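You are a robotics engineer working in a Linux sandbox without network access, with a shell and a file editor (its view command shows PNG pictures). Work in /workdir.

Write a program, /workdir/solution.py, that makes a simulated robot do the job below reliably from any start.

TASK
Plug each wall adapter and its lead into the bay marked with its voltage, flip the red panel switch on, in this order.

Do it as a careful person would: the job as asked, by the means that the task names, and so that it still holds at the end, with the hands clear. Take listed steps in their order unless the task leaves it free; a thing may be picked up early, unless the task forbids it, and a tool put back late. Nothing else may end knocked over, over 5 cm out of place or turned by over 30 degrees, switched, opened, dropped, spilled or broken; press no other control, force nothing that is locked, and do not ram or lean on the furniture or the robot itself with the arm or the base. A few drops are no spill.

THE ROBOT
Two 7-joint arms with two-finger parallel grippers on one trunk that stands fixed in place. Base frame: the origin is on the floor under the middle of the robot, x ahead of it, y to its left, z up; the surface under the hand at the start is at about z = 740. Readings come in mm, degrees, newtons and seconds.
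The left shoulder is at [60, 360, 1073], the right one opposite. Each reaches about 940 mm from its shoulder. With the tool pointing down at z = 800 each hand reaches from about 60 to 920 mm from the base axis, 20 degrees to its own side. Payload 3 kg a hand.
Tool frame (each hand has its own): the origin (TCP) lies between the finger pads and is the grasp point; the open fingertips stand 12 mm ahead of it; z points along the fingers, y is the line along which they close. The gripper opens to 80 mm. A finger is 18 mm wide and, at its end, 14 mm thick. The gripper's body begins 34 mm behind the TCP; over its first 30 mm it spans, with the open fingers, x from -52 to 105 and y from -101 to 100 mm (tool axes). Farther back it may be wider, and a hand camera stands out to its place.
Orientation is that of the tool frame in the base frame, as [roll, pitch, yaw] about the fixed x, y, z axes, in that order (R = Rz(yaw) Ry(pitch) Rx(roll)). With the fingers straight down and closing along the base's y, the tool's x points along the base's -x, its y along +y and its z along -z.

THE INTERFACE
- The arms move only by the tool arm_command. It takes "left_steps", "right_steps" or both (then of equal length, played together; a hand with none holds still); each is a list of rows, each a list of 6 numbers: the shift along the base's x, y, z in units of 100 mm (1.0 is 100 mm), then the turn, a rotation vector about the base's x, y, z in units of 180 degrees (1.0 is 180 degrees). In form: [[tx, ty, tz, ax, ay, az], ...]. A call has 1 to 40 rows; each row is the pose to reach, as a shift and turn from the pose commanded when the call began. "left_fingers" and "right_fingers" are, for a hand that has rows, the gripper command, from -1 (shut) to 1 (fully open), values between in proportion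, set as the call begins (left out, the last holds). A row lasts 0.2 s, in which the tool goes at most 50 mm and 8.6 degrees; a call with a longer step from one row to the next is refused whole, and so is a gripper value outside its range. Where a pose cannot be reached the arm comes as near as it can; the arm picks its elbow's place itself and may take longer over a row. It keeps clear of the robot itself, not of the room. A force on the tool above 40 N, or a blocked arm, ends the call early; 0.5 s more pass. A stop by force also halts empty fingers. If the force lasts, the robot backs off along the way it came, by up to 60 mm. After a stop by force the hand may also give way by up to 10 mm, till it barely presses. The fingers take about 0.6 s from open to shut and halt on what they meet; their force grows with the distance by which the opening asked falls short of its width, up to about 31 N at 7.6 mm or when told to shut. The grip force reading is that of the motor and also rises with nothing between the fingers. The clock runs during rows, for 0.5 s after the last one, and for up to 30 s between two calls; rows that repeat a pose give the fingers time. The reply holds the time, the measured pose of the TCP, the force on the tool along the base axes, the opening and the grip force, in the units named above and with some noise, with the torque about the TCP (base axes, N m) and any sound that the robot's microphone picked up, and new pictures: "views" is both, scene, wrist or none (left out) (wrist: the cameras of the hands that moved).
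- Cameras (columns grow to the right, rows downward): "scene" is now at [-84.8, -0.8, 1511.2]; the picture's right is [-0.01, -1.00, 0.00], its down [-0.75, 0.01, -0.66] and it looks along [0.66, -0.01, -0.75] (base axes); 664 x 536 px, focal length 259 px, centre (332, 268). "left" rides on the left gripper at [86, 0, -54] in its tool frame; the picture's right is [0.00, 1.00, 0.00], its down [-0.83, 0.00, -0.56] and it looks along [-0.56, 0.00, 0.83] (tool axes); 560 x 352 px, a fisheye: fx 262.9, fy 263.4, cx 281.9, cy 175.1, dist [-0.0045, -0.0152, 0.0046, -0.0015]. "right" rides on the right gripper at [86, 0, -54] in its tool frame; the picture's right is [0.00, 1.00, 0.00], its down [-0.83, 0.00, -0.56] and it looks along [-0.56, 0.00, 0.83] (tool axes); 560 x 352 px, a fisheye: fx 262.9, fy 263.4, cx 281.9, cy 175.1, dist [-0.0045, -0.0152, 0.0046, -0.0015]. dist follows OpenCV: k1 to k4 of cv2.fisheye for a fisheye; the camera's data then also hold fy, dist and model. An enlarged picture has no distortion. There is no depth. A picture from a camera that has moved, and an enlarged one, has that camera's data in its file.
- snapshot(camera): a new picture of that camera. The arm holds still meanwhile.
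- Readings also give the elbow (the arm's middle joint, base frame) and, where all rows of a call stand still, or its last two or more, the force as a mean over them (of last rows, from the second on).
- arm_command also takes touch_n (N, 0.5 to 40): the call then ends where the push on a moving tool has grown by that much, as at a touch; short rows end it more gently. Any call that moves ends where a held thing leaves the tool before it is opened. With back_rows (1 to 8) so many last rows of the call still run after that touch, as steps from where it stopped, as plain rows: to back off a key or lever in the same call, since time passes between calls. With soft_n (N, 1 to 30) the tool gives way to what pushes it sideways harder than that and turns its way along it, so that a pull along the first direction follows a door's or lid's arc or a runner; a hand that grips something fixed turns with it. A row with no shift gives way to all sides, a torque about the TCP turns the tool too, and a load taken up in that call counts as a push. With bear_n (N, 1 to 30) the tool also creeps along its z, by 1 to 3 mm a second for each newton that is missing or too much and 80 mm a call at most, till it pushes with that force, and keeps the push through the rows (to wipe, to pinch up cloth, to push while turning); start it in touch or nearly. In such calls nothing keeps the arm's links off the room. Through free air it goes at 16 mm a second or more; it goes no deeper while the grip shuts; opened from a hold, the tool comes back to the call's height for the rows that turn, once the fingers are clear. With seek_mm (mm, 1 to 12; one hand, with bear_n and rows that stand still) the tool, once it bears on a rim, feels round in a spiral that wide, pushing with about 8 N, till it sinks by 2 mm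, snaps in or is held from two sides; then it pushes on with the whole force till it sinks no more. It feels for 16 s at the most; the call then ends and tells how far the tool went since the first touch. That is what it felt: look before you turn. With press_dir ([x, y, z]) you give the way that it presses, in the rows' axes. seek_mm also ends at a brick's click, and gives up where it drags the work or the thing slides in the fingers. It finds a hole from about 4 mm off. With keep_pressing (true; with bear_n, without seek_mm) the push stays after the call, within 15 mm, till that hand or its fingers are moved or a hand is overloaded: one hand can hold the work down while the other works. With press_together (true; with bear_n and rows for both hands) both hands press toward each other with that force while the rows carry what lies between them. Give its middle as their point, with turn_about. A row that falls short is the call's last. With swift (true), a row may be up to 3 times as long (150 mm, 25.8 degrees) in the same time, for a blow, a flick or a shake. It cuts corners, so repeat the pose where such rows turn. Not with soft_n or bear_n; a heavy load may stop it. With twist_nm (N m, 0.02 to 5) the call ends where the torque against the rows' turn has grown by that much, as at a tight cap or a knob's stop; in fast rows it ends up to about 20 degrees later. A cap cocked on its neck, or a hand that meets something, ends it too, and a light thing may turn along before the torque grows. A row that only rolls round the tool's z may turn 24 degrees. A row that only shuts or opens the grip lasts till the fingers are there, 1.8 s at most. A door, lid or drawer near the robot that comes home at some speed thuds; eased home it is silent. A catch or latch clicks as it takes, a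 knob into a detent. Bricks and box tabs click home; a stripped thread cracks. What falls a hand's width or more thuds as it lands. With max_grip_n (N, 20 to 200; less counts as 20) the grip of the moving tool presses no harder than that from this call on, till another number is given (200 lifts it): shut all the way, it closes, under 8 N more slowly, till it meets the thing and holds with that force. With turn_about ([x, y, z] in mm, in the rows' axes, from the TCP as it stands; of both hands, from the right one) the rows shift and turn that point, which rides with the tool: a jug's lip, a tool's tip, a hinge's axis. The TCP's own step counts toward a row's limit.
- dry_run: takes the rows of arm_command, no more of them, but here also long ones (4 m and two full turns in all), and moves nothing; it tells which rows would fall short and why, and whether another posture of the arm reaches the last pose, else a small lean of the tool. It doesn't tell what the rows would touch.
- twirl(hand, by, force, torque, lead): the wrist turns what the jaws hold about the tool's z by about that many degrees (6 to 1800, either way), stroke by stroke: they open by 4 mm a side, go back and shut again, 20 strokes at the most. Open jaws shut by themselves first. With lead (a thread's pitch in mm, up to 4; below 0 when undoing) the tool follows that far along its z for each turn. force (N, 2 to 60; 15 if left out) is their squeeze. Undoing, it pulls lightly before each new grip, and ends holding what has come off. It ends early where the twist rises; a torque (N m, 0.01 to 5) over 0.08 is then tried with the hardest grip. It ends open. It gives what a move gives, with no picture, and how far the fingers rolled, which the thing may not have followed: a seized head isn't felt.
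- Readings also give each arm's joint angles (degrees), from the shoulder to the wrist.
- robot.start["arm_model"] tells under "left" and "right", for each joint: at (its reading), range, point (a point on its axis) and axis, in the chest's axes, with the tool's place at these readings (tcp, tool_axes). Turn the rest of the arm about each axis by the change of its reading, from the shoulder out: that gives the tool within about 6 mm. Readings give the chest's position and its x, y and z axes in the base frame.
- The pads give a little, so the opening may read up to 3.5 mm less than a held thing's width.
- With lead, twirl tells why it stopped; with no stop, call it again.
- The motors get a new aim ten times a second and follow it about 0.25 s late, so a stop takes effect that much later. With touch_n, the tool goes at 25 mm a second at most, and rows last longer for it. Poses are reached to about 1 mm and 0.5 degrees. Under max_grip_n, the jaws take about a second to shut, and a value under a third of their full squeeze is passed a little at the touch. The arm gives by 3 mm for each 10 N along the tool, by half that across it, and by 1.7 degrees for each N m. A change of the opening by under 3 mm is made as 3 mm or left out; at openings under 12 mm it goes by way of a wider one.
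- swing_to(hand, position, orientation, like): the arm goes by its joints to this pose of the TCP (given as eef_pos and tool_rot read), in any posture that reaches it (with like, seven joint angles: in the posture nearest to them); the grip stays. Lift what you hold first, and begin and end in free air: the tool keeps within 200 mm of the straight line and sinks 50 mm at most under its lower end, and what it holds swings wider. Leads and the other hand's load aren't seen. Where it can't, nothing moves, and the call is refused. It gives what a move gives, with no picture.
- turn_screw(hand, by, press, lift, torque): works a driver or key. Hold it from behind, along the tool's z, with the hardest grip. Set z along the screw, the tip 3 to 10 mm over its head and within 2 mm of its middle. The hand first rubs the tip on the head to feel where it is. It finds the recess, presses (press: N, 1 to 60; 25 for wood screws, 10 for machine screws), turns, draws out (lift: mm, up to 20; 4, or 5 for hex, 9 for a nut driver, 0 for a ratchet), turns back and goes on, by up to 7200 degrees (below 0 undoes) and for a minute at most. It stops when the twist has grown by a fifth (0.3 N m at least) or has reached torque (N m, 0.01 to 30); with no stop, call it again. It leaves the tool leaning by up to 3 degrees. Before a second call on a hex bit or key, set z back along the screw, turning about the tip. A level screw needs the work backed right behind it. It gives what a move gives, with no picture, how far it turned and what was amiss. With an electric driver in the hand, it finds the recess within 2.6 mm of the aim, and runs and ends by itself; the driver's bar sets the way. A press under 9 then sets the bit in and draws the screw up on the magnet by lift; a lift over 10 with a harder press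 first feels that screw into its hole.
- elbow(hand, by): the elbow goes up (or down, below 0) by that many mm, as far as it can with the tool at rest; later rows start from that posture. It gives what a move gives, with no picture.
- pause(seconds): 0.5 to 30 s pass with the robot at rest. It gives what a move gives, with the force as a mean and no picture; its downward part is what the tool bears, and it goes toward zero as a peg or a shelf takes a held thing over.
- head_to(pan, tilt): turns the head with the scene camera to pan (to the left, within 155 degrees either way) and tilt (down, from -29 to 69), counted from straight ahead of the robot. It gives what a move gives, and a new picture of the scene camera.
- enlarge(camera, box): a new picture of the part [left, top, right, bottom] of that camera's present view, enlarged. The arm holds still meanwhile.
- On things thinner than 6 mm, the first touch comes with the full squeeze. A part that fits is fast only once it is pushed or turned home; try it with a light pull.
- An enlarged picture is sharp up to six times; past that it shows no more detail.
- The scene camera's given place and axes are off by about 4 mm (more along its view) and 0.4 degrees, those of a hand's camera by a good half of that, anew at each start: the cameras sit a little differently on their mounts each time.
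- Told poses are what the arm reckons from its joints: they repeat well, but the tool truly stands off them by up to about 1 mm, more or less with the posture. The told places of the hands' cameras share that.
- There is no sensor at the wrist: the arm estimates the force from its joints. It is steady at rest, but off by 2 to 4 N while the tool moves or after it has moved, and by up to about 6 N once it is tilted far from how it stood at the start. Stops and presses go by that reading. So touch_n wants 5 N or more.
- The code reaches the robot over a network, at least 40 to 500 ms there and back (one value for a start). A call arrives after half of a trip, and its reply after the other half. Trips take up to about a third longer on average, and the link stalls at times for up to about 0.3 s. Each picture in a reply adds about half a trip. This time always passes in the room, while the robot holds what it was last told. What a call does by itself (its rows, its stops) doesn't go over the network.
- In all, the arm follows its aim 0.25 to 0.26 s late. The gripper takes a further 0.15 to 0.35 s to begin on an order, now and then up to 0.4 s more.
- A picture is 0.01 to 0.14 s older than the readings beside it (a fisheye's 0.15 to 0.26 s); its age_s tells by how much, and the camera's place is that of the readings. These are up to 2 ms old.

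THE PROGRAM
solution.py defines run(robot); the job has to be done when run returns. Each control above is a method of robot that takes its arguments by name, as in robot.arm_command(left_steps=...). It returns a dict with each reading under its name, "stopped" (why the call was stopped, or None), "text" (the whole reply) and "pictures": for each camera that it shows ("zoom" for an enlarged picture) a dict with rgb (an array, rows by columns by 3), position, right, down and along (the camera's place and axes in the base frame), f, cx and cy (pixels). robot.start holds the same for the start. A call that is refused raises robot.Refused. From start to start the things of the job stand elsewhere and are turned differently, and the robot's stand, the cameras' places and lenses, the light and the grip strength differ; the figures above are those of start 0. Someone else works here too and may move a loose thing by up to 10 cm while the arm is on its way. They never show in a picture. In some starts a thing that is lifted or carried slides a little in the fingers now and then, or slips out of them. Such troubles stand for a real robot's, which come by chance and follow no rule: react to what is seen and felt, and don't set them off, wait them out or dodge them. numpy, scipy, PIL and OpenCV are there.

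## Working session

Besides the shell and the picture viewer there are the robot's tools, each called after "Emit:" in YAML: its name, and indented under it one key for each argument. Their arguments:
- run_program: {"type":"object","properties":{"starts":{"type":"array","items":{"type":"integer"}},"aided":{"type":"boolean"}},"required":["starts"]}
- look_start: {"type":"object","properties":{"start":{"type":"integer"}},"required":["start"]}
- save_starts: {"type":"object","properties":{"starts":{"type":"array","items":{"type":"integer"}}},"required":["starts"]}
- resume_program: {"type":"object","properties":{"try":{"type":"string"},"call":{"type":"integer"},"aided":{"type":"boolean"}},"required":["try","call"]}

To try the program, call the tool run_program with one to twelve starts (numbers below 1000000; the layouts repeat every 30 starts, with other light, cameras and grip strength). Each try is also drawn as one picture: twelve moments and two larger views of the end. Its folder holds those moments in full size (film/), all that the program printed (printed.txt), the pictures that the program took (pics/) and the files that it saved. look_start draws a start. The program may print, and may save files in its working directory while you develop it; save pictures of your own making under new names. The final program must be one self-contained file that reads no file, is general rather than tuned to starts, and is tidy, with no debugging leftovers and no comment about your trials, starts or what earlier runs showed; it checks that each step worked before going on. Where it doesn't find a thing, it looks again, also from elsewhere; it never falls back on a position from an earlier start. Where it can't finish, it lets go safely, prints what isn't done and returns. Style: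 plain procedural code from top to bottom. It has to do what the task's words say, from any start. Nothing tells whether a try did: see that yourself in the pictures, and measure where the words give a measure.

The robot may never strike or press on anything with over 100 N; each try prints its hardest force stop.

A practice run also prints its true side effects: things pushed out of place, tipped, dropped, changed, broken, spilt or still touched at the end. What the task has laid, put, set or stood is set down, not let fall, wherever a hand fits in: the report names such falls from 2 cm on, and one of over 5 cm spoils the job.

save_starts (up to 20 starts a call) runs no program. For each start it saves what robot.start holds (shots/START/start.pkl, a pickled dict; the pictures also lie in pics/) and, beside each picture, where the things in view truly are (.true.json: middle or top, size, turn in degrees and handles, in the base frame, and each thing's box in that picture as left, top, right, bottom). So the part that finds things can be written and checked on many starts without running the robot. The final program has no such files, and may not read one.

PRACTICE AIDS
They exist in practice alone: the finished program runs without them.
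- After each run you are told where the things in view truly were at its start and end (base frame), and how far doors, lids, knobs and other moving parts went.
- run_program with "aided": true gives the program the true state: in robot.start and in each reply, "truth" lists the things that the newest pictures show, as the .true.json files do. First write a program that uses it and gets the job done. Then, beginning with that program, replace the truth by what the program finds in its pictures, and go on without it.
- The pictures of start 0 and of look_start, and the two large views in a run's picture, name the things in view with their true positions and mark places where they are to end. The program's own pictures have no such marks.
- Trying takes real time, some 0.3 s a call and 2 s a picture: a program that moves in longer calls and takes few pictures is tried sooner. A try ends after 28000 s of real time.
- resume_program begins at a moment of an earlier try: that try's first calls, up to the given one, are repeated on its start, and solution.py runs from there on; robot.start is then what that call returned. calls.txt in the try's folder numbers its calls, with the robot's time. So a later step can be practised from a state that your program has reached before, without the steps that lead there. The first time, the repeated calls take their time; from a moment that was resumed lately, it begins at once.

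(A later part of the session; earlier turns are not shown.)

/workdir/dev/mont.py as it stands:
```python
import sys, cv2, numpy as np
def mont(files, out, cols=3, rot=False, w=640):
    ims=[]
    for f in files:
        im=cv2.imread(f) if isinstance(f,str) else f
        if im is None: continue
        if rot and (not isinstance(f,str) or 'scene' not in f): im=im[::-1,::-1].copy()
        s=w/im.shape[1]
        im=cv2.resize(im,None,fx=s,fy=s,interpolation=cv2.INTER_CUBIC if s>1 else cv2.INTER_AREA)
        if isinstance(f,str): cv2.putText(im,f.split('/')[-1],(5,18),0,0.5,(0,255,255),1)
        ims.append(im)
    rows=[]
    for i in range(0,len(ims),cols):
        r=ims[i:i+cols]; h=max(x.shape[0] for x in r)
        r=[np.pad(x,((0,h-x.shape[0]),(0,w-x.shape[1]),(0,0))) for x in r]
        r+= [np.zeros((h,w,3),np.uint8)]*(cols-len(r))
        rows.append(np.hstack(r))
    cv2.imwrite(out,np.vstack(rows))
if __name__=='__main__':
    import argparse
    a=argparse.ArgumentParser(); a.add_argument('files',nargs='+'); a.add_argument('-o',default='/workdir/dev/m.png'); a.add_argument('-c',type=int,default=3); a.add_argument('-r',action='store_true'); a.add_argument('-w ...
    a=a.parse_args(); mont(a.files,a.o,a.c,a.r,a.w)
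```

```bash
cd /workdir && cat src/c_act.py
```

```text
# ---------------------------------------------------------------- moving and looking

TOOL_TO_HAND = np.diag([1.0, -1.0, -1.0, 1.0])
SIDE = {"left": 1, "right": -1}
MIDDLE_Y = 290.0
SWING_Z = TABLE + 195.0
LIFT = 37.0
LEAD_CLEARANCE = {"adapter": 6.0, "plug": 2.4}


class Trouble(Exception):
    """A step didn't work."""


def told_pose(world, hand):
    """The hand's pose in the base frame, from the last readings."""
    T = pose(*world["reply"][hand + "_eef_pos"])
    T[:3, :3] = Rotation.from_euler("xyz", world["reply"][hand + "_tool_rot"], degrees=True).as_matrix()
    return T @ TOOL_TO_HAND


def where(world, hand):
    return inv(world[hand]["frame"]) @ told_pose(world, hand)


def raised(T, z):
    return pose(z=z - T[2, 3]) @ T


def rows_to(start, goals, step):
    """The rows that lead from the start through the goals on straight lines."""
    last = start
    rows = []
    for goal in goals:
        distance, angle = apart(goal, last)
        count = max(1, math.ceil(distance / step), math.ceil(angle / 7.5))
        turn = Rotation.from_matrix(goal[:3, :3] @ last[:3, :3].T).as_rotvec()
        for share in np.arange(1, count + 1) / count:
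            shift = last[:3, 3] + share * (goal[:3, 3] - last[:3, 3]) - start[:3, 3]
            turned = Rotation.from_rotvec(share * turn) * Rotation.from_matrix(last[:3, :3] @ start[:3, :3].T)
            rows.append(np.r_[shift / 100, turned.as_rotvec() / math.pi].round(6).tolist())
        last = goal
    return rows


def move(robot, world, hand, *goals, step=40.0, rest=0, opening=None, **guards):
    """Take the hand through the goals and let it rest for so many rows. Without a guard, it has to arrive."""
    aims = [world[hand]["frame"] @ goal for goal in goals]
    rows = rows_to(world[hand]["aim"], aims + aims[-1:] * rest, step)
    if len(rows) > 40 and len(goals) > 1:
        move(robot, world, hand, goals[0], step=step, opening=opening, **guards)
        return move(robot, world, hand, *goals[1:], step=step, rest=rest, **guards)
    fingers = {} if opening is None else {hand + "_fingers": opening / 40.0 - 1}
    reply = world["reply"] = robot.arm_command(**{hand + "_steps": rows}, **fingers, **guards)
    world[hand]["aim"] = told_pose(world, hand) if reply["stopped"] or "bear_n" in guards else aims[-1]
    distance, angle = apart(where(world, hand), goals[-1])
    if reply["stopped"] and "left the tool" in reply["stopped"]:
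        raise Trouble("it slipped out of the fingers")
    if not guards and (reply["stopped"] or distance > 8 or angle > 4):
        raise Trouble(f"the {hand} hand ended {distance:.0f} mm and {angle:.0f} degrees off: {reply['stopped']}")
    return reply


def lower(robot, world, hand, goal):
    """Go down to the goal, gently at the end, and tell whether the hand got there."""
    for _ in range(2):
        height = where(world, hand)[2, 3] - goal[2, 3]
        move(robot, world, hand, *[pose(z=z) @ goal for z in (3, 2, 1) if z < height], goal, rest=1, touch_n=9)
        if apart(where(world, hand), goal)[0] < 2.0:
            return True
    return False


def set_fingers(robot, world, hand, opening):
    """Open or shut the fingers where the hand stands, and tell how wide they are then."""
    world["reply"] = robot.arm_command(**{hand + "_steps": [[0.0] * 6], hand + "_fingers": opening / 40.0 - 1})
    if world["reply"]["stopped"]:
        world[hand]["aim"] = told_pose(world, hand)
    return world["reply"][hand + "_width"]


def posture_for(hand, aim):
    """Joint angles with the elbow turned out, which leave the wrist room for the work below this pose."""
    out = SIDE[hand] * aim[1, 3] / 500
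    return [-20 - 85 * out, 58, 58, 135, -125, 60 - 35 * out, -60 - 55 * out]


def swing(robot, world, hand, goal, like=None):
    """Take the empty hand up and over everything to the goal: by its joints into a good posture, else straight."""
    now = where(world, hand)
    if now[2, 3] < SWING_Z - 10:
        move(robot, world, hand, raised(now, SWING_Z))
    aim = world[hand]["frame"] @ goal
    turn = Rotation.from_matrix((aim @ TOOL_TO_HAND)[:3, :3]).as_euler("xyz", degrees=True)
    try:
        world["reply"] = robot.swing_to(hand=hand, position=aim[:3, 3].tolist(), orientation=turn.tolist(),
                                        like=[float(angle) for angle in like or posture_for(hand, aim)])
    except robot.Refused:
        return move(robot, world, hand, goal)
    world[hand]["aim"] = told_pose(world, hand)
    if world["reply"]["stopped"] or apart(world[hand]["aim"], aim)[0] > 20:
        raise Trouble(f"the {hand} hand didn't arrive: {world['reply']['stopped']}")


def travel(robot, world, hand, goal, opening=None):
    """Take the empty hand to the goal: straight if it is close by, else over the top of everything."""
    if apart(where(world, hand), goal)[0] > 60:
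        swing(robot, world, hand, raised(goal, max(goal[2, 3], SWING_Z)))
    move(robot, world, hand, goal, rest=1, opening=opening)


def park(robot, world, hand):
    """Take the hand up and aside, out of the scene camera's way."""
    swing(robot, world, hand, inv(world[hand]["frame"]) @ pose(620, 400 * SIDE[hand], TABLE + 300, 0, 15))


def enlarge(robot, world, name, points):
    """An enlarged picture of these points, from the scene camera or from a hand's."""
    view = dict(world[name]["view"])
    carrier = told_pose(world, name) if name in HANDS else np.eye(4)
    view["T"] = inv(world[name]["frame"]) @ carrier @ view["T"] @ nudge(world[name]["mount"])
    size = np.array(view["rgb"].shape[1::-1])
    pixels = np.clip(project(view, points), 0, size)
    half = np.maximum(np.ptp(pixels, axis=0) / 2, 45)
    middle = np.clip((pixels.min(0) + pixels.max(0)) / 2, half, size - half)
    box = [int(round(edge)) for edge in (*(middle - half), *(middle + half))]
    return robot.enlarge(camera=name, box=box)["pictures"]["zoom"]


def look(robot, world, name, points):
    """The same, in the panel's frame, with its pixels classified and the pose that its hand had."""
    eye = world[name]
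    cam = camera(enlarge(robot, world, name, points), eye["frame"], eye["mount"])
    cam["hand"] = cam["T"] @ inv(eye["view"]["T"] @ nudge(eye["mount"]))
    return classify(cam, eye["mat"], world["palette"])


def look_at(robot, world, hand, key, T, margin):
    half = TIP[key[0]] * np.array([0.8, 0.5]) + margin
    return look(robot, world, hand, apply(T, grid([-half[0], half[0]], [-half[1], half[1]], [0, 14])))


def half_of_table(side):
    """The corners of the left or right half of the mat and of the panel's face."""
    ys = MIDDLE_Y + side * np.array([-45, 390])
    return np.r_[grid([-350], ys, [TABLE]), grid([0], ys, [TABLE + 124])]


# ---------------------------------------------------------------- getting one's bearings

def find_panel(robot, world):
    """Find the panel with the scene camera and read the bays' colours; turn the head if it doesn't show."""
    picture = robot.start["pictures"]["scene"]
    for turn in (None, (0, 45), (25, 45), (-25, 45), (0, 30), (0, 60)):
        if turn:
            world["reply"] = robot.head_to(pan=turn[0], tilt=turn[1])
            picture = world["reply"]["pictures"]["scene"]
        score, frame = match_panel(camera(picture), np.arange(400, 950, 8), np.arange(-750, 250, 5), range(-18, 19, 3))
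        if score < 0.65:
            continue
        world["scene"] = {"view": camera(picture), "frame": frame, "mount": np.zeros(6)}
        pictures = [enlarge(robot, world, "scene", half_of_table(side)) for side in (1, -1)]
        found = calibrate(pictures, frame)
        if found:
            world["scene"].update(found)
            world["palette"] = read_palette([camera(p, found["frame"], found["mount"]) for p in pictures], found["mat"])
            return
    raise Trouble("the panel wasn't found")


def prepare_hand(robot, world, hand):
    """Look at the sockets with the hand's camera from two sides: that tells how the camera sits."""
    start = told_pose({"reply": robot.start}, hand)
    world[hand] = {"view": camera(robot.start["pictures"][hand], start), "aim": start,
                   "frame": world["scene"]["frame"], "mount": np.zeros(6)}
    for y in MIDDLE_Y + SIDE[hand] * np.array([150, 90, 200]):
        holes = grid([0], y + np.array([-150, 0, 150]), HOLE_Z + np.array([-25, 30]))
        swing(robot, world, hand, pose(-110, y, SWING_Z, 180, -20), list(robot.start[hand + "_joint angles"]))
        move(robot, world, hand, pose(-110, y, TABLE + 140, 180, -20), rest=2)
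        pictures = [enlarge(robot, world, hand, holes)]
        move(robot, world, hand, *[pose(-110, y, SWING_Z + 15, SIDE[hand] * yaw) for yaw in (170, 90, 30)])
        swing(robot, world, hand, pose(-110, y, SWING_Z, 0, 25))
        move(robot, world, hand, pose(-160, y, TABLE + 110, 0, 45), rest=2)
        pictures.append(enlarge(robot, world, hand, holes))
        found = calibrate(pictures, world[hand]["frame"])
        if found:
            world[hand].update(found)
            move(robot, world, hand, pose(-110, y, SWING_Z, 0, 25))
            return park(robot, world, hand)
    raise Trouble(f"the {hand} hand's camera didn't find the sockets")


def take_stock(world, cams):
    """Add what the pictures show of the things that aren't found yet: first in their sockets, then on the mat."""
    things = world["things"]
    for key in KEYS:
        if key in things:
            continue
        T = in_socket(max(cams, key=lambda cam: in_view(cam, apply(home(key), grid([-50, 20], [-30, 30], [0]))).sum()), key)
        if T is None:
            adapters = [T for (kind, _), T in things.items() if kind == "adapter"]
            (score, T), cam = max(((search(cam, key, adapters), cam) for cam in cams), key=lambda found: found[0][0])
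            T = locate(cam, key, T, 2.5, 6) if score > 0.4 else None
        elif T[0, 3] > HOME_X[key[0]] - 2:
            world["plugged"].add(key)
        if T is not None:
            things[key] = T


def survey(robot, world):
    """Find all things anew with the scene camera, and those that it misses with the hands' cameras."""
    world["things"], world["plugged"] = {}, set()
    world["survey"] = [look(robot, world, "scene", half_of_table(side)) for side in (1, -1)]
    take_stock(world, world["survey"])
    for hand, out in itertools.product(HANDS, (60, 250)):
        if len(world["things"]) < len(KEYS):
            y = MIDDLE_Y + SIDE[hand] * out
            travel(robot, world, hand, pose(-240, y, TABLE + 200, 0, 25), opening=80)
            take_stock(world, [look(robot, world, hand, grid([-300, 0], [y - 150, y + 150], [TABLE]))])
            park(robot, world, hand)


# ---------------------------------------------------------------- handling

def choose_hand(world, key, goes_in):
    """The hand on whose side the job lies, unless the thing is turned too far for its wrist."""
    T = world["things"][("plug", key[1]) if key[0] == "lead" else key]
    y = (T[1, 3] + home(key)[1, 3]) / 2 if goes_in else T[1, 3]
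    left = apply(world["scene"]["frame"], [0, y, 0])[1] > 0
    if abs(yaw_of(T)) > 55:
        left = yaw_of(T) > 0
    return "left" if left else "right"


def choose_grip(world, key, cams):
    """The best free grip on a thing, with the fingertips off the leads if that can be; after a miss, another one."""
    kind = key[0]
    T = world["things"][key]
    options = []
    for rank, (grip, hit) in enumerate(possible_grips(key, T, world["things"], 0.01)):
        under = footprint(kind, T, grip[0, 3] + np.arange(-6, 14), np.arange(WIDTH[kind] / 2 + 4, OPENING[kind] / 2 + 15))
        if not hit:
            options.append((0.01 * rank + black_share(cams, under) * (kind == "plug"), grip))
    if not options:
        raise Trouble("there is no room for the hand")
    return sorted(options, key=lambda option: option[0])[world["tries"][key] // 2 % len(options)][1]


def approach(robot, world, hand, key):
    """Take the open hand over the thing, look closely, and tell the pose at which to grip it."""
    things = world["things"]
    for _ in range(3):
        expected = things[key]
        above = pose(z=62) @ expected @ choose_grip(world, key, world["survey"])
        travel(robot, world, hand, above, opening=OPENING[key[0]])
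        cam = look_at(robot, world, hand, key, expected, 30)
        T = locate(cam, key, expected, 24, 32)
        if T is None:
            raise Trouble("it isn't where it was")
        things[key] = T
        distance, angle = apart(T, expected)
        if distance < 6 and angle < 10:
            break
    return T @ choose_grip(world, key, [cam])


def take(robot, world, hand, key):
    """Grip the thing, higher up if a lead gets caught, and see how it sits: world["held"], in the hand's frame."""
    kind = key[0]
    goal = approach(robot, world, hand, key)
    move(robot, world, hand, pose(z=34) @ goal)
    for higher, slack in ((0, 1.0), (LEAD_CLEARANCE[kind], 2.0)):
        if not lower(robot, world, hand, pose(z=higher) @ goal) and where(world, hand)[2, 3] > goal[2, 3] + LEAD_CLEARANCE[kind]:
            raise Trouble("the fingers met something on the way down")
        width = set_fingers(robot, world, hand, 0)
        if -1.0 < width - WIDTH[kind] < slack:
            break
        set_fingers(robot, world, hand, OPENING[kind])
    else:
        raise Trouble(f"the fingers shut to {width} mm")
    cam = look_at(robot, world, hand, key, world["things"][key], 8)
    T = between_fingers(cam, key, pose(*world["things"][key][:3, 3], yaw_of(cam["hand"])))
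    if T is None:
        raise Trouble("it doesn't show between the fingers")
    world["held"] = inv(cam["hand"]) @ T
    world["gripped"] = cam, T


def between_fingers(cam, key, T):
    """Locate a thing that is gripped near T. The fingers set a plug straight, and hide a part of it."""
    if key[0] == "adapter":
        return locate(cam, key, T, 6, 8)
    return locate(cam, key, T, 8, 0, (inv(T) @ cam["hand"])[0, 3] + 11)


def check_hold(robot, world, hand, key):
    """See how the thing sits in the fingers now, as it may have slid."""
    cam = look_at(robot, world, hand, key, where(world, hand) @ world["held"], 8)
    T = cam["hand"] @ world["held"]
    if key[0] == "adapter":
        T, misfit = follow_label(*world["gripped"], cam, T)
        T = T if misfit < 0.3 else None
    else:
        T = between_fingers(cam, key, T)
    if T is None:
        raise Trouble("it doesn't show between the fingers")
    world["held"] = inv(cam["hand"]) @ T


def carry(robot, world, hand, goal):
    """Carry the held thing low over the others to above the goal, going sideways well clear of the sockets."""
    now = where(world, hand)
    end = raised(goal, max(goal[2, 3], now[2, 3] + LIFT) if now[2, 3] < TABLE + 30 else now[2, 3])
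    start = raised(now, end[2, 3])
    path = [start, end]
    if abs(end[1, 3] - start[1, 3]) > 5 or apart(start, end)[1] > 5:
        path[1:1] = [pose(min(LANE_X - T[0, 3], 0)) @ T for T in (start, end)]
    move(robot, world, hand, *path, step=25, rest=1)


def let_go(robot, world, hand, kind):
    """Open the fingers a little and lift them off."""
    set_fingers(robot, world, hand, OPENING[kind])
    world["held"] = None
    now = where(world, hand)
    move(robot, world, hand, pose(z=20) @ now, raised(now, max(now[2, 3] + 30, SWING_Z)))


def set_down(robot, world, hand, kind):
    """Lower the held thing till it lies, and let it go."""
    now = where(world, hand)
    lower(robot, world, hand, pose(z=LYING_Z[kind] + 0.8 - (now @ world["held"])[2, 3]) @ now)
    let_go(robot, world, hand, kind)


def set_aside(robot, world, hand, key):
    """Set the held thing down on a free spot."""
    spot = free_spot(world, key, inv(world["held"]))
    if spot is None:
        raise Trouble("there is no free spot on the mat")
    carry(robot, world, hand, spot @ inv(world["held"]))
    set_down(robot, world, hand, key[0])


def plug_in(robot, world, hand, key):
    """Push the held thing into its socket, feeling round for the holes if it doesn't slide in at once."""
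    kind = key[0]
    length = TIP[kind] + HOME_X[kind]

    def hand_at(depth):
        return home(key) @ pose(depth - length) @ inv(world["held"])

    def depth():
        return (where(world, hand) @ world["held"])[0, 3] + TIP[kind]

    carry(robot, world, hand, hand_at(-25 if kind == "adapter" else -50))
    check_hold(robot, world, hand, key)
    move(robot, world, hand, raised(hand_at(-5), where(world, hand)[2, 3]), hand_at(-5), step=15, rest=2)
    heard = move(robot, world, hand, hand_at(7), step=1.5, touch_n=11)["text"]
    if depth() < 4.3:
        heard += move(robot, world, hand, inv(world[hand]["frame"]) @ world[hand]["aim"], rest=9, bear_n=13,
                      seek_mm=5, press_dir=world[hand]["frame"][:3, 0].tolist())["text"]
    if depth() < 3.5:
        raise Trouble("it didn't find the socket")
    goal = pose(length - depth() + (8 if kind == "adapter" else 4.5)) @ where(world, hand)
    heard += move(robot, world, hand, goal, step=4, rest=2, touch_n=38)["text"]
    move(robot, world, hand, where(world, hand), touch_n=38)
    if "snap" not in heard:
        check_hold(robot, world, hand, key)
        if depth() < length - 1.2:
            raise Trouble(f"it stopped {length - depth():.1f} mm short")
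    let_go(robot, world, hand, kind)


def place_to_pinch(world, key, cam):
    """The hand's pose for pinching a plug's lead where it lies free and runs toward the panel."""
    options = []
    for i, (T, clear) in enumerate(trace_lead(cam, world["things"]["plug", key[1]])):
        grip = next((grip for grip, hit in possible_grips(key, T, world["things"], 3) if not hit), None)
        if grip is not None and clear > 0.5 and T[0, 3] > -300 and abs(yaw_of(T)) < 60:
            crowd = black_share([cam], footprint("lead", T, np.arange(-12, 13), np.arange(4, 23)))
            options.append((i + 500 * crowd + 30 * grip[2, 0], T @ grip))
    if not options:
        raise Trouble("no free stretch of it shows")
    return min(options, key=lambda option: option[0])[1]


def pull_lead(robot, world, hand, key):
    """Draw a plug that the hand can't get at away from the panel by its lead."""
    plug = world["things"]["plug", key[1]]
    region = grid(plug[0, 3] + np.array([-200, 25]), plug[1, 3] + np.array([-90, 90]), [TABLE])
    travel(robot, world, hand, pose(min(plug[0, 3] - 110, LANE_X), plug[1, 3], TABLE + 155, 0, 25), opening=80)
    cam = look(robot, world, hand, region)
    found = locate(cam, ("plug", key[1]), plug, 12, 20)
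    plug = world["things"]["plug", key[1]] = plug if found is None else found
    goal = place_to_pinch(world, key, cam)
    move(robot, world, hand, raised(goal, TABLE + 155), pose(z=34) @ goal, opening=OPENING["lead"])
    if not lower(robot, world, hand, goal):
        raise Trouble("the fingers met something on the way down")
    width = set_fingers(robot, world, hand, 0)
    if not 0.7 < width < 5:
        raise Trouble(f"the fingers shut to {width} mm")
    x, y, z = goal[:3, 3]
    end = pose(x - np.clip(plug[0, 3] - LANE_X, 40, x + 330), y, z + 4, 0, math.degrees(math.asin(goal[2, 0])))
    move(robot, world, hand, pose(z=4) @ goal, end, touch_n=12)
    let_go(robot, world, hand, "lead")


def holds(world, hand, kind):
    return world["held"] is not None and world["reply"][hand + "_width"] > WIDTH[kind] - 3


def recover(robot, world, hand, key):
    """Get the hand free after a trouble: what it holds goes to a free spot, or else straight down."""
    kind = key[0]
    try:
        if holds(world, hand, kind):
            now = where(world, hand)
            move(robot, world, hand, pose(min(-(now @ world["held"])[0, 3] - TIP[kind] - 15, 0)) @ now, touch_n=35)
            return set_aside(robot, world, hand, key)
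    except Trouble:
        if holds(world, hand, kind):
            return set_down(robot, world, hand, kind)
    let_go(robot, world, hand, kind)


def do_job(robot, world, key, goes_in):
    """Plug one thing in, set it aside or pull it clear. Whatever happens, the hand ends empty and parked."""
    hand = choose_hand(world, key, goes_in)
    try:
        if key[0] == "lead":
            pull_lead(robot, world, hand, key)
            world["tries"][key] += 1
        else:
            take(robot, world, hand, key)
            (plug_in if goes_in else set_aside)(robot, world, hand, key)
    except (Trouble, robot.Refused) as trouble:
        print(f"Trouble with {name_of(key)}: {trouble}")
        world["tries"][key] += 1
        recover(robot, world, hand, key)
    park(robot, world, hand)


def name_of(key):
    return f"the {key[0]} for bay {key[1] + 1} from the switch"


# ---------------------------------------------------------------- the switch

def switch_cap(angle):
    """The middle of the switch's red cap, with the lever raised by this angle."""
    return np.array([-27 * math.cos(math.radians(angle)), 0, PIVOT_Z + 27 * math.sin(math.radians(angle))])


def switch_is_on(robot, world):
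    cam = look(robot, world, "scene", grid([-60, 0], [-60, 60], [TABLE, TABLE + 124]))
    off, on = (sample(cam, cam["rgb"], switch_cap(angle) + grid([0], [-2, 0, 2], [-2, 0, 2])).mean(0) + 10
               for angle in (-25, 25))
    return on[0] > 1.5 * on[1:].max() and off[0] < 1.5 * off[1:].max()


def flip_switch(robot, world):
    """Pinch the red cap and lift it along its arc."""
    hand = "right"
    arc = [pose(*switch_cap(angle), 0, 30) for angle in (-25, -12, 0, 12, 23)]
    travel(robot, world, hand, pose(z=35) @ arc[0], opening=26)
    move(robot, world, hand, arc[0], touch_n=9)
    if 7 < set_fingers(robot, world, hand, 0) < 14:
        move(robot, world, hand, *arc[1:], step=3, touch_n=25)
    set_fingers(robot, world, hand, 26)
    park(robot, world, hand)


# ---------------------------------------------------------------- the job

def run(robot):
    world = {"reply": robot.start, "plugged": set(), "tries": collections.Counter(), "bay": None, "held": None}
    switched = False
    try:
        find_panel(robot, world)
        for hand in HANDS:
            prepare_hand(robot, world, hand)
        survey(robot, world)
        for _ in range(60):
            job = next_job(world)
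            if job is None:
                break
            do_job(robot, world, *job)
            survey(robot, world)
        for _ in range(3):
            if len(world["plugged"]) == len(KEYS) and not switched:
                flip_switch(robot, world)
                switched = switch_is_on(robot, world)
    except (Trouble, robot.Refused) as trouble:
        print("Stopped:", trouble)
    for key in KEYS:
        if key not in world["plugged"]:
            print(f"Not done: {name_of(key)} isn't plugged in")
    print("Done: all is plugged in and the switch is on" if switched else "Not done: the switch isn't on")
```

```bash
cd /workdir && cat src/d_dbg.py; cat dev/t12.py; cat dev/lg.py; cat dev/sv.py; cat dev/pk.py; ls
```

```text
# ---- development logging (not part of the final program)
import pickle, time, traceback
_LOG = open("log.txt", "w")
_W = {}
_INJECT = 0.0
_LIMIT = 750
_NAMES = ['19', '15', '12', '9', '5']
def _k(key): return key[0][0].upper() + _NAMES[key[1]] if isinstance(key, tuple) else key
def _p(T):
    if T is None: return "None"
    e = Rotation.from_matrix(T[:3, :3]).as_euler("ZYX", degrees=True)
    return "(%.1f %.1f %.1f y%.1f l%.1f r%.1f)" % (*T[:3, 3], e[0], -e[1], e[2])
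def _log(*a):
    print(*a, file=_LOG, flush=True)
class _Robot:
    def __init__(self, r):
        self._r = r; self.start = r.start; self.Refused = r.Refused; self.n = 0
    def __getattr__(self, name):
        f = getattr(self._r, name)
        def call(**kw):
            self.n += 1
            try:
                rep = f(**kw)
            except self.Refused as e:
                _log(self.n, name, "REFUSED", e); raise
            extra = [l for l in rep.get("text", "").split("\n") if l and not l.startswith(("left", "right", "time", "chest", "head", "picture", "stops so far"))]
            extra = [l.replace("the force on the tool changed by as much as was asked; the commanded pose now lies on the row's line, as far along as the tool got", "TOUCH") for l in extra]
            hand = kw.get("hand") or ("left" if "left_steps" in kw else "right" if "right_steps" in kw else _W.get("hand"))
            _W["hand"] = hand
            if hand and hand + "_eef_pos" in rep and hand in _W["w"]:
                T = inv(_W["w"][hand]["frame"]) @ told_pose({"reply": rep}, hand)
                _W["t"] = rep["time_s"]
                _log(" ", self.n, "t%.0f" % rep["time_s"], name[:3], hand[0], _p(T), "F", rep[hand + "_ft_force"], "w", rep[hand + "_width"], "q", [int(q) for q in rep[hand + "_joint angles"]], {k: v for k, v in kw.items() if "steps" not in k and k != "hand"} or "", extra or "")
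            else:
                _log(" ", self.n, name, {k: v for k, v in kw.items() if "steps" not in k}, extra if name == "dry_run" else "")
            if "truth" in rep: _W["truth"] = rep["truth"]
            return rep
        return call
def _wrap(name, after):
    f = globals()[name]
    def g(*a, **kw):
        r = f(*a, **kw)
        after(r, *a)
        return r
    globals()[name] = g
def _save(world):
    _W.setdefault("states", []).append((_W["robot"].n, {k: (v.copy() if isinstance(v, dict) else set(v) if isinstance(v, set) else v) for k, v in world.items() if k not in ("survey", "reply", "left", "right", "scene")}))
    pickle.dump({"states": _W["states"], "cal": {n: {k: (dict(v, rgb=v["rgb"].astype(np.uint8)) if k == "view" else v) for k, v in world[n].items()} for n in ("left", "right", "scene")}}, open("states.pkl", "wb"))
def _sv(r, robot, world):
    _log("SURVEY", " ".join("%s%s(%.1f %.1f %.0f)" % (_k(k), "*" if k in world["plugged"] else "^" if T[2, 3] > 770 else "", T[0, 3], T[1, 3] - (home(k)[1, 3] if T[2, 3] > 770 else 0), yaw_of(T)) for k, T in world["things"].items()), "MISSING " + str([_k(k) for k in KEYS if k not in world["things"]]) if len(world["things"]) < 10 else "")
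    _save(world)
_wrap("survey", _sv)
_wrap("next_job", lambda r, world: _log("JOB", r and (_k(r[0]), r[1:]), "for", _NAMES[world["bay"]] if r else ""))
_wrap("calibrate", lambda r, *a: _log("CAL", r and (_p(r["frame"]), np.round(r["mount"], 2))))
_WORDS = ["nineteen", "fifteen", "twelve", "nine", "five"]
def _true(world, hand, key):
    tr = _W.get("truth") or []
    for t in (tr.get("things", []) if isinstance(tr, dict) else tr):
        if t["name"] == _WORDS[key[1]] + " volt " + ("wall adapter" if key[0] == "adapter" else "barrel plug"):
            return "true %s yaw %s tilt %s" % (np.round(apply(inv(world[hand]["frame"]), t["centre"]), 1), t.get("yaw"), t.get("tilt"))
    return ""
_look = look
def look(robot, world, name, points):
    cam = _W["cam"] = _look(robot, world, name, points)
    return cam
_wrap("take", lambda r, robot, world, hand, key: _log("TAKEN", _k(key), _p(world["gripped"][1]), "grip", _p(inv(world["held"])), "was", _p(world["things"][key]), _true(world, hand, key)))
def _hold(r, robot, world, hand, key):
    _log("HOLD", _k(key), _p(_W["cam"]["hand"] @ world["held"]), "grip", _p(inv(world["held"])), _true(world, hand, key))
    if _INJECT and _rng.random() < _INJECT:
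        e = _rng.uniform(0, 6.28); e = 2.5 * np.cos(e), 2.5 * np.sin(e)
        world["held"] = world["held"] @ pose(0, *e); _log("INJECT", np.round(e, 1))
_wrap("check_hold", _hold)
_rng = np.random.default_rng()
_move = move
def move(robot, world, hand, *goals, **kw):
    try:
        return _move(robot, world, hand, *goals, **kw)
    finally:
        _log("      off", np.round(where(world, hand)[:3, 3] - goals[-1][:3, 3], 1), "%.1f" % apart(where(world, hand), goals[-1])[1], "rest", kw.get("rest", 0))
_next_job = next_job
def next_job(world):
    if _W.get("t", 0) > _LIMIT:
        _log("LIMIT"); print("LIMIT; plugged", len(world["plugged"])); world["plugged"] = set(KEYS); return None
    return _next_job(world)
_wrap("switch_is_on", lambda r, *a: _log("SWITCH", r))
_wrap("free_spot", lambda r, *a: _log("SPOT", _p(r)))
_find_panel = find_panel
def find_panel(robot, world):
    _W["w"] = world
    return _find_panel(robot, world)
_print = print
def print(*a, **kw):
    if "file" not in kw: _print("!!", *a, file=_LOG, flush=True)
    if not str(a[0]).startswith("Not done: the a") and not str(a[0]).startswith("Not done: the p"): _print(*a, **kw)
_run = run
def run(robot):
    _W["robot"] = _Robot(robot)
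    try:
        _run(_W["robot"])
    except Exception:
        print(traceback.format_exc())
import json,time
from prog import *
names=['nineteen','fifteen','twelve','nine','five']; N=['19','15','12','9','5']
KN={'adapter':'wall adapter','plug':'barrel plug'}
import prog
prog.black_share=lambda w,p:0
for s in range(20):
    th={t['name']:t for t in json.load(open(f'/workdir/shots/{s}/pics/000_scene.true.json'))['things']}
    px,py,_=th['red panel switch']['pivot']
    w={'things':{},'plugged':set(),'failures':{},'bay':None,'survey':None}
    for k in KEYS:
        t=th[names[k[1]]+' volt '+KN[k[0]]]
        w['things'][k]=pose(t['centre'][0]-px,t['centre'][1]-py,LYING_Z[k[0]],t['yaw']+90)
    out=[];t0=time.time()
    for i in range(30):
        j=next_job(w)
        if j is None: break
        k,pi=j
        if pi: w['things'][k]=home(k); w['plugged'].add(k)
        elif k[0]=='lead': T=w['things']['plug',k[1]]; w['things']['plug',k[1]]=pose(min(-150,T[0,3]-40),T[1,3],T[2,3])
        else: w['things'][k]=free_spot(w,k,easiest_grip(k,w['things'])[0])
        out.append((k[0][0].upper() if pi else k[0][0])+N[k[1]]+('' if pi or k[0]=='lead' else '(%d,%d)'%tuple(w['things'][k][:2,3])))
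    print(s,len(w['plugged']),len(out),' '.join(out),round(time.time()-t0,1))
"""compact log: lg.py RUN [from to] [-j]   (-j: jobs, surveys and troubles only)"""
import sys,re
a=[x for x in sys.argv[1:] if x[0]!='-']
L=open(f'runs/{a[0]}/log.txt').read().split('\n');lo,hi=(int(a[1]),int(a[2])) if len(a)>1 else (0,1e9)
n=0;out=[];last={}
for l in L:
    m=re.match(r'\s+(\d+) ',l)
    if m:n=int(m[1])
    if l.startswith('SURVEY'):
        now=dict((k,(s,[float(v) for v in p.split()])) for k,s,p in re.findall(r'([AP]\d+)([*^]?)\(([^)]*)\)',l))
        ch=[k for k in now if k not in last or now[k][0]!=last[k][0] or max(abs(x-y) for x,y in zip(now[k][1],last[k][1]))>(3 if now[k][0] else 6)]
        l='SV@%d '%n+' '.join('%s%s(%s)'%(k,now[k][0],' '.join('%.0f'%v for v in now[k][1])) for k in ch)+(' '+l[l.index('MISSING'):] if 'MISSING' in l else '');last=now
    if not lo<=n<=hi or "enlarge {'camera': 'scene'" in l or 'Not done' in l: continue
    if '-j' in sys.argv and not l.startswith(('SV','JOB','!!','LIMIT','SWITCH')): continue
    if l.strip().startswith('off') and out: out[-1]+=' '+re.sub(r'\s+',' ',l.strip()).split(' rest')[0];continue
    if l.strip().startswith('off'):continue
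    if 'enlarge' in l: l=l.split('{')[0]
    if ' swi ' in l: l=l.split('{')[0]+(l.split('}')[1] if '}' in l else '')
    l=re.sub(r"'(left|right)_fingers': [-\d.]+","f",l).replace(', ',' ').replace("'",'')
    if '-q' not in sys.argv: l=re.sub(r' q \[[^]]*\]','',l)
    l=re.sub(r'press_dir: \[[^]]*\]','',l).replace('(the readings are from after the stop); the commanded pose is now the measured one','').replace(' from the switch','').replace('Trouble with the ','')
    if l.startswith('JOB') and out and '-j' in sys.argv: out[-1]+='  -> '+l[4:].replace('(False,)','aside').replace('(True,)','IN').replace('(','').replace(')','');continue
    out.append(l.strip())
print('\n'.join(x[:250] for x in out))
"""sv.py RUN call...: plan views (panel frame) of the surveys ending at these calls"""
import sys,pickle,json,cv2,numpy as np
sys.path.insert(0,'dev')
from pk import pics
from mont import mont
import prog as P
def load(f):
    j=json.load(open(f.replace('.png','.json'))); j['rgb']=cv2.imread(f)[...,::-1]; return j
def plan(run,call,ys=(-110,690),xs=(-370,30),s=1.0,z=750):
    st=pickle.load(open(f'runs/{run}/states.pkl','rb')); cal=st['cal']['scene']; p=pics(run)
    out=0
    X,Y=np.meshgrid(np.arange(xs[1],xs[0],-1/s),np.arange(ys[1],ys[0],-1/s),indexing='ij')
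    pts=np.stack([X,Y,0*X+z],-1)
    for c,m in ((call-1,Y>=290),(call,Y<290)):
        j=load(p[c]); cam=P.camera(j,cal['frame'],cal['mount'])
        out=out+P.sample(cam,cam['rgb'],pts)*m[...,None]
    im=np.clip(out,0,255).astype(np.uint8)[...,::-1].copy(); im=cv2.convertScaleAbs(im,alpha=1.25)
    cv2.putText(im,f'{run[4:]} @{call}',(5,im.shape[0]-6),0,0.5,(0,255,255),1)
    return im
if __name__=='__main__':
    ims=[];run=None;ys=(-110,690)
    for a in sys.argv[1:]:
        if a=='L':ys=(260,700)
        elif a=='R':ys=(-110,330)
        elif '_' in a: run=a
        else: ims.append(plan(run,int(a),ys))
    mont(ims,'dev/m.png',2 if ys[1]-ys[0]>500 else 4,w=ims[0].shape[1])
"""pk.py RUN call call ...: montage of the pictures taken at these calls"""
import sys,re,glob,subprocess,os
def pics(run):
    calls=[int(l.split()[0]) for l in open(f'runs/{run}/log.txt') if re.match(r'\s+\d+ enlarge',l)]
    files=sorted(glob.glob(f'runs/{run}/pics/*_zoom.png'),key=lambda f:int(os.path.basename(f).split('_')[0]))
    return dict(zip(calls,files))
if __name__=='__main__':
    p=pics(sys.argv[1]); a=sys.argv[2:]
    opts=[x for i,x in enumerate(a) if x.startswith('-') or (i and a[i-1].startswith('-'))]
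    cs=[x for i,x in enumerate(a) if not(x.startswith('-') or (i and a[i-1].startswith('-')))]
    subprocess.run(['python3','dev/mont.py',*[p[int(c)] for c in cs],*opts])
dev
mk.sh
pics
runs
shots
solution.py
src
src_v1
src_v2
start0
```

```bash
cd /workdir && ls runs | tail -15; ls runs/010_start2 runs/010_start2/film; for s in 4 16 36; do echo == $s; python3 dev/lg.py 010_start$s -j | cut -c1-200; done
```

```text
009_start4
009_start5
009_start8
010_start13
010_start15
010_start16
010_start2
010_start36
010_start37
010_start39
010_start4
010_start40
010_start41
010_start42
010_start8
runs/010_start2:
calls.txt
film
film.png
log.txt
pics
printed.txt
solution.py
states.pkl

runs/010_start2/film:
00_0s.png
01_16s.png
02_45s.png
03_67s.png
04_91s.png
05_110s.png
06_136s.png
07_163s.png
08_204s.png
09_242s.png
10_306s.png
11_353s.png
== 4
SV@22 A19(-105 236 -9) A15(-110 36 -29) A12(-117 347 -4) A9(-117 604 -11) A5(-187 451 -0) P19(-96 177 -9) P15(-121 -22 -30) P12(-104 290 -3) P9(-108 545 -13) P5(-170 395 -0)  -> P12 aside for 12
SV@36 P12(-149 287 3)  -> A12 IN for 12
SV@54 A12*(-30 -0 -0)  -> P12 IN for 12
SV@72 P12*(-10 0 0)  -> A19 aside for 15
SV@86 A19(-191 268 -0)  -> A15 IN for 15
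SV@104 A15*(-30 1 -1) P15(-122 -22 -45)  -> P15 IN for 15
SV@122 P15*(-10 0 -1)  -> P19 aside for 19
SV@136 P19(-158 163 -4)  -> A19 IN for 19
SV@154 A19*(-30 0 -0) P19(-157 150 -0)  -> P19 IN for 19
SV@172 P19*(-10 -0 0)  -> A9 aside for 5
SV@186 A9(-201 611 -0)  -> A5 IN for 5
SV@204 A5*(-30 -0 0) P5(-169 393 -27)  -> P5 IN for 5
SV@222 P5*(-11 0 -0)  -> P9 aside for 9
SV@236 P9(-152 547 -3)  -> A9 IN for 9
SV@255 A9*(-30 -0 0) P9(-154 534 -11)  -> P9 IN for 9
SV@273 P9*(-10 -0 0)  -> None for 
SWITCH True
!! Done: all is plugged in and the switch is on
== 16
SV@24 A19(-86 209 22) A15(-118 66 30) A12(-104 328 2) A9(-113 552 15) A5(-149 445 -8) P19(-48 164 22) P15(-75 27 32) P12(-84 273 3) P9(-80 503 14) P5(-140 387 -8)  -> P12 aside for 12
SV@38 P12(-146 269 13)  -> A12 IN for 12
SV@56 A12*(-29 -0 0)  -> P12 IN for 12
SV@74 P12*(-11 -0 -0)  -> A9 aside for 5
SV@88 A9(-158 606 1)  -> A5 IN for 5
SV@107 A5*(-30 0 -0)  -> P5 IN for 5
SV@125 P9(-80 506 -9) P5*(-11 -0 -1)  -> P9 aside for 9
!! plug for bay 4: it doesnt show between the fingers
SV@137  -> P9 aside for 9
SV@151 P9(-146 480 -5)  -> A9 IN for 9
SV@170 A9*(-29 -0 0)  -> P9 IN for 9
SV@189 P9*(-10 0 -1) P5*(-12 -1 4)  -> A19 aside for 15
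SV@215 A19(-149 269 1) P5(-49 351 0)  -> L5 aside for 5
!! lead for bay 5: the fingers shut to 0.0 mm
SV@226 P5*(-12 -1 4)  -> P19 aside for 15
SV@240 P19(-148 142 -1)  -> A15 IN for 15
SV@258 A15*(-30 -0 0) P15(-74 28 -28)  -> P15 IN for 15
SV@276 P15*(-10 0 -0)  -> A19 IN for 19
SV@294 A19*(-29 0 0) P19(-148 134 0)  -> P19 IN for 19
SV@312 P19*(-10 -0 -0)  -> None for 
SWITCH True
!! Done: all is plugged in and the switch is on
== 36
SV@22 A19(-158 187 12) A15(-90 26 -20) A12(-68 338 -4) A9(-116 581 -33) A5(-151 441 2) P19(-129 136 11) P15(-93 -33 -20) P12(-54 281 -4) P9(-130 524 -34) P5(-132 385 2)  -> A15 aside for 19
SV@36 A15(-166 30 0)  -> A19 IN for 19
SV@54 A19*(-29 0 0) P19(-129 133 24)  -> P19 IN for 19
!! plug for bay 1: the fingers met something on the way down
SV@65  -> P19 IN for 19
!! plug for bay 1: the fingers met something on the way down
SV@76  -> L19 aside for 19
SV@88 P19(-163 113 5)  -> P19 IN for 19
SV@106 P19*(-10 -0 1)  -> P12 aside for 15
SV@120 P12(-149 279 9)  -> A15 IN for 15
!! adapter for bay 2: it slipped out of the fingers
SV@133  -> A15 IN for 15
SV@151 A15*(-30 0 0) P15(-94 -33 -50)  -> P15 IN for 15
SV@169 P15*(-10 -0 1)  -> A12 IN for 12
SV@187 A12*(-31 -0 0)  -> P12 IN for 12
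SV@206 P12*(-10 -0 1)  -> A9 IN for 9
SV@224 A9*(-29 -0 -0) P9(-138 514 -33)  -> P9 IN for 9
SV@243 P9*(-10 -0 2)  -> A5 IN for 5
SV@261 A5*(-29 -0 1) P5(-132 384 -24)  -> P5 IN for 5
!! plug for bay 5: it doesnt show between the fingers
SV@283 P5(-169 382 -18)  -> P5 IN for 5
SV@302 P5*(-12 1 -3)  -> None for 
SWITCH True
!! Done: all is plugged in and the switch is on
```

View /workdir/start0/pics/000_scene.png

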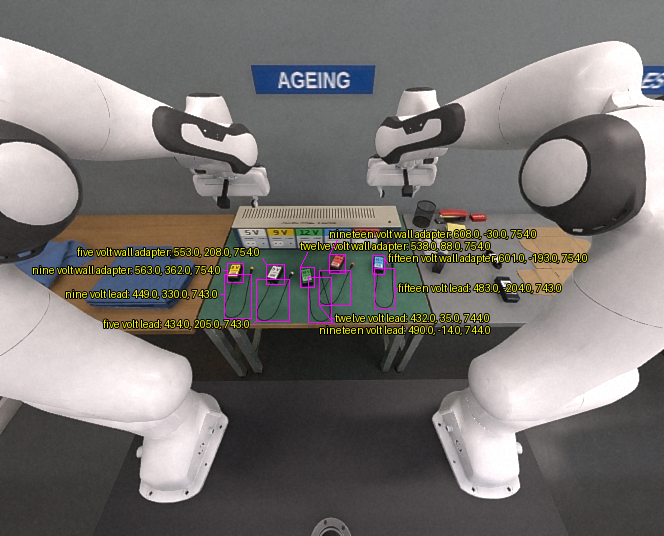

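```bash
cd /workdir && python3 dev/sv.py 010_start4 22 104 172 273 010_start36 22 302 && python3 dev/lg.py 010_start42 -j | cut -c1-220 | head -30
```

```text
SV@22 A19(-99 230 -4) A15(-153 116 -12) A12(-91 340 -4) A9(-242 542 11) A5(-116 444 -3) P19(-85 173 -4) P15(-145 57 -10) P12(-77 282 -4) P9(-215 491 11) P5(-101 387 -3)  -> A5 IN for 5
SV@40 A5*(-29 -0 0) P5(-100 387 -24)  -> P5 IN for 5
SV@58 P5*(-11 -0 -3)  -> A9 IN for 9
!! adapter for bay 4: the left hand ended 52 mm and 3 degrees off: stopped in row 5 (left hand): the force on the tool passed its limit at 46 N
!! Stopped: the left hand ended 43 mm and 2 degrees off: stopped in row 2 (left hand): the force on the tool passed its limit at 58 N
```

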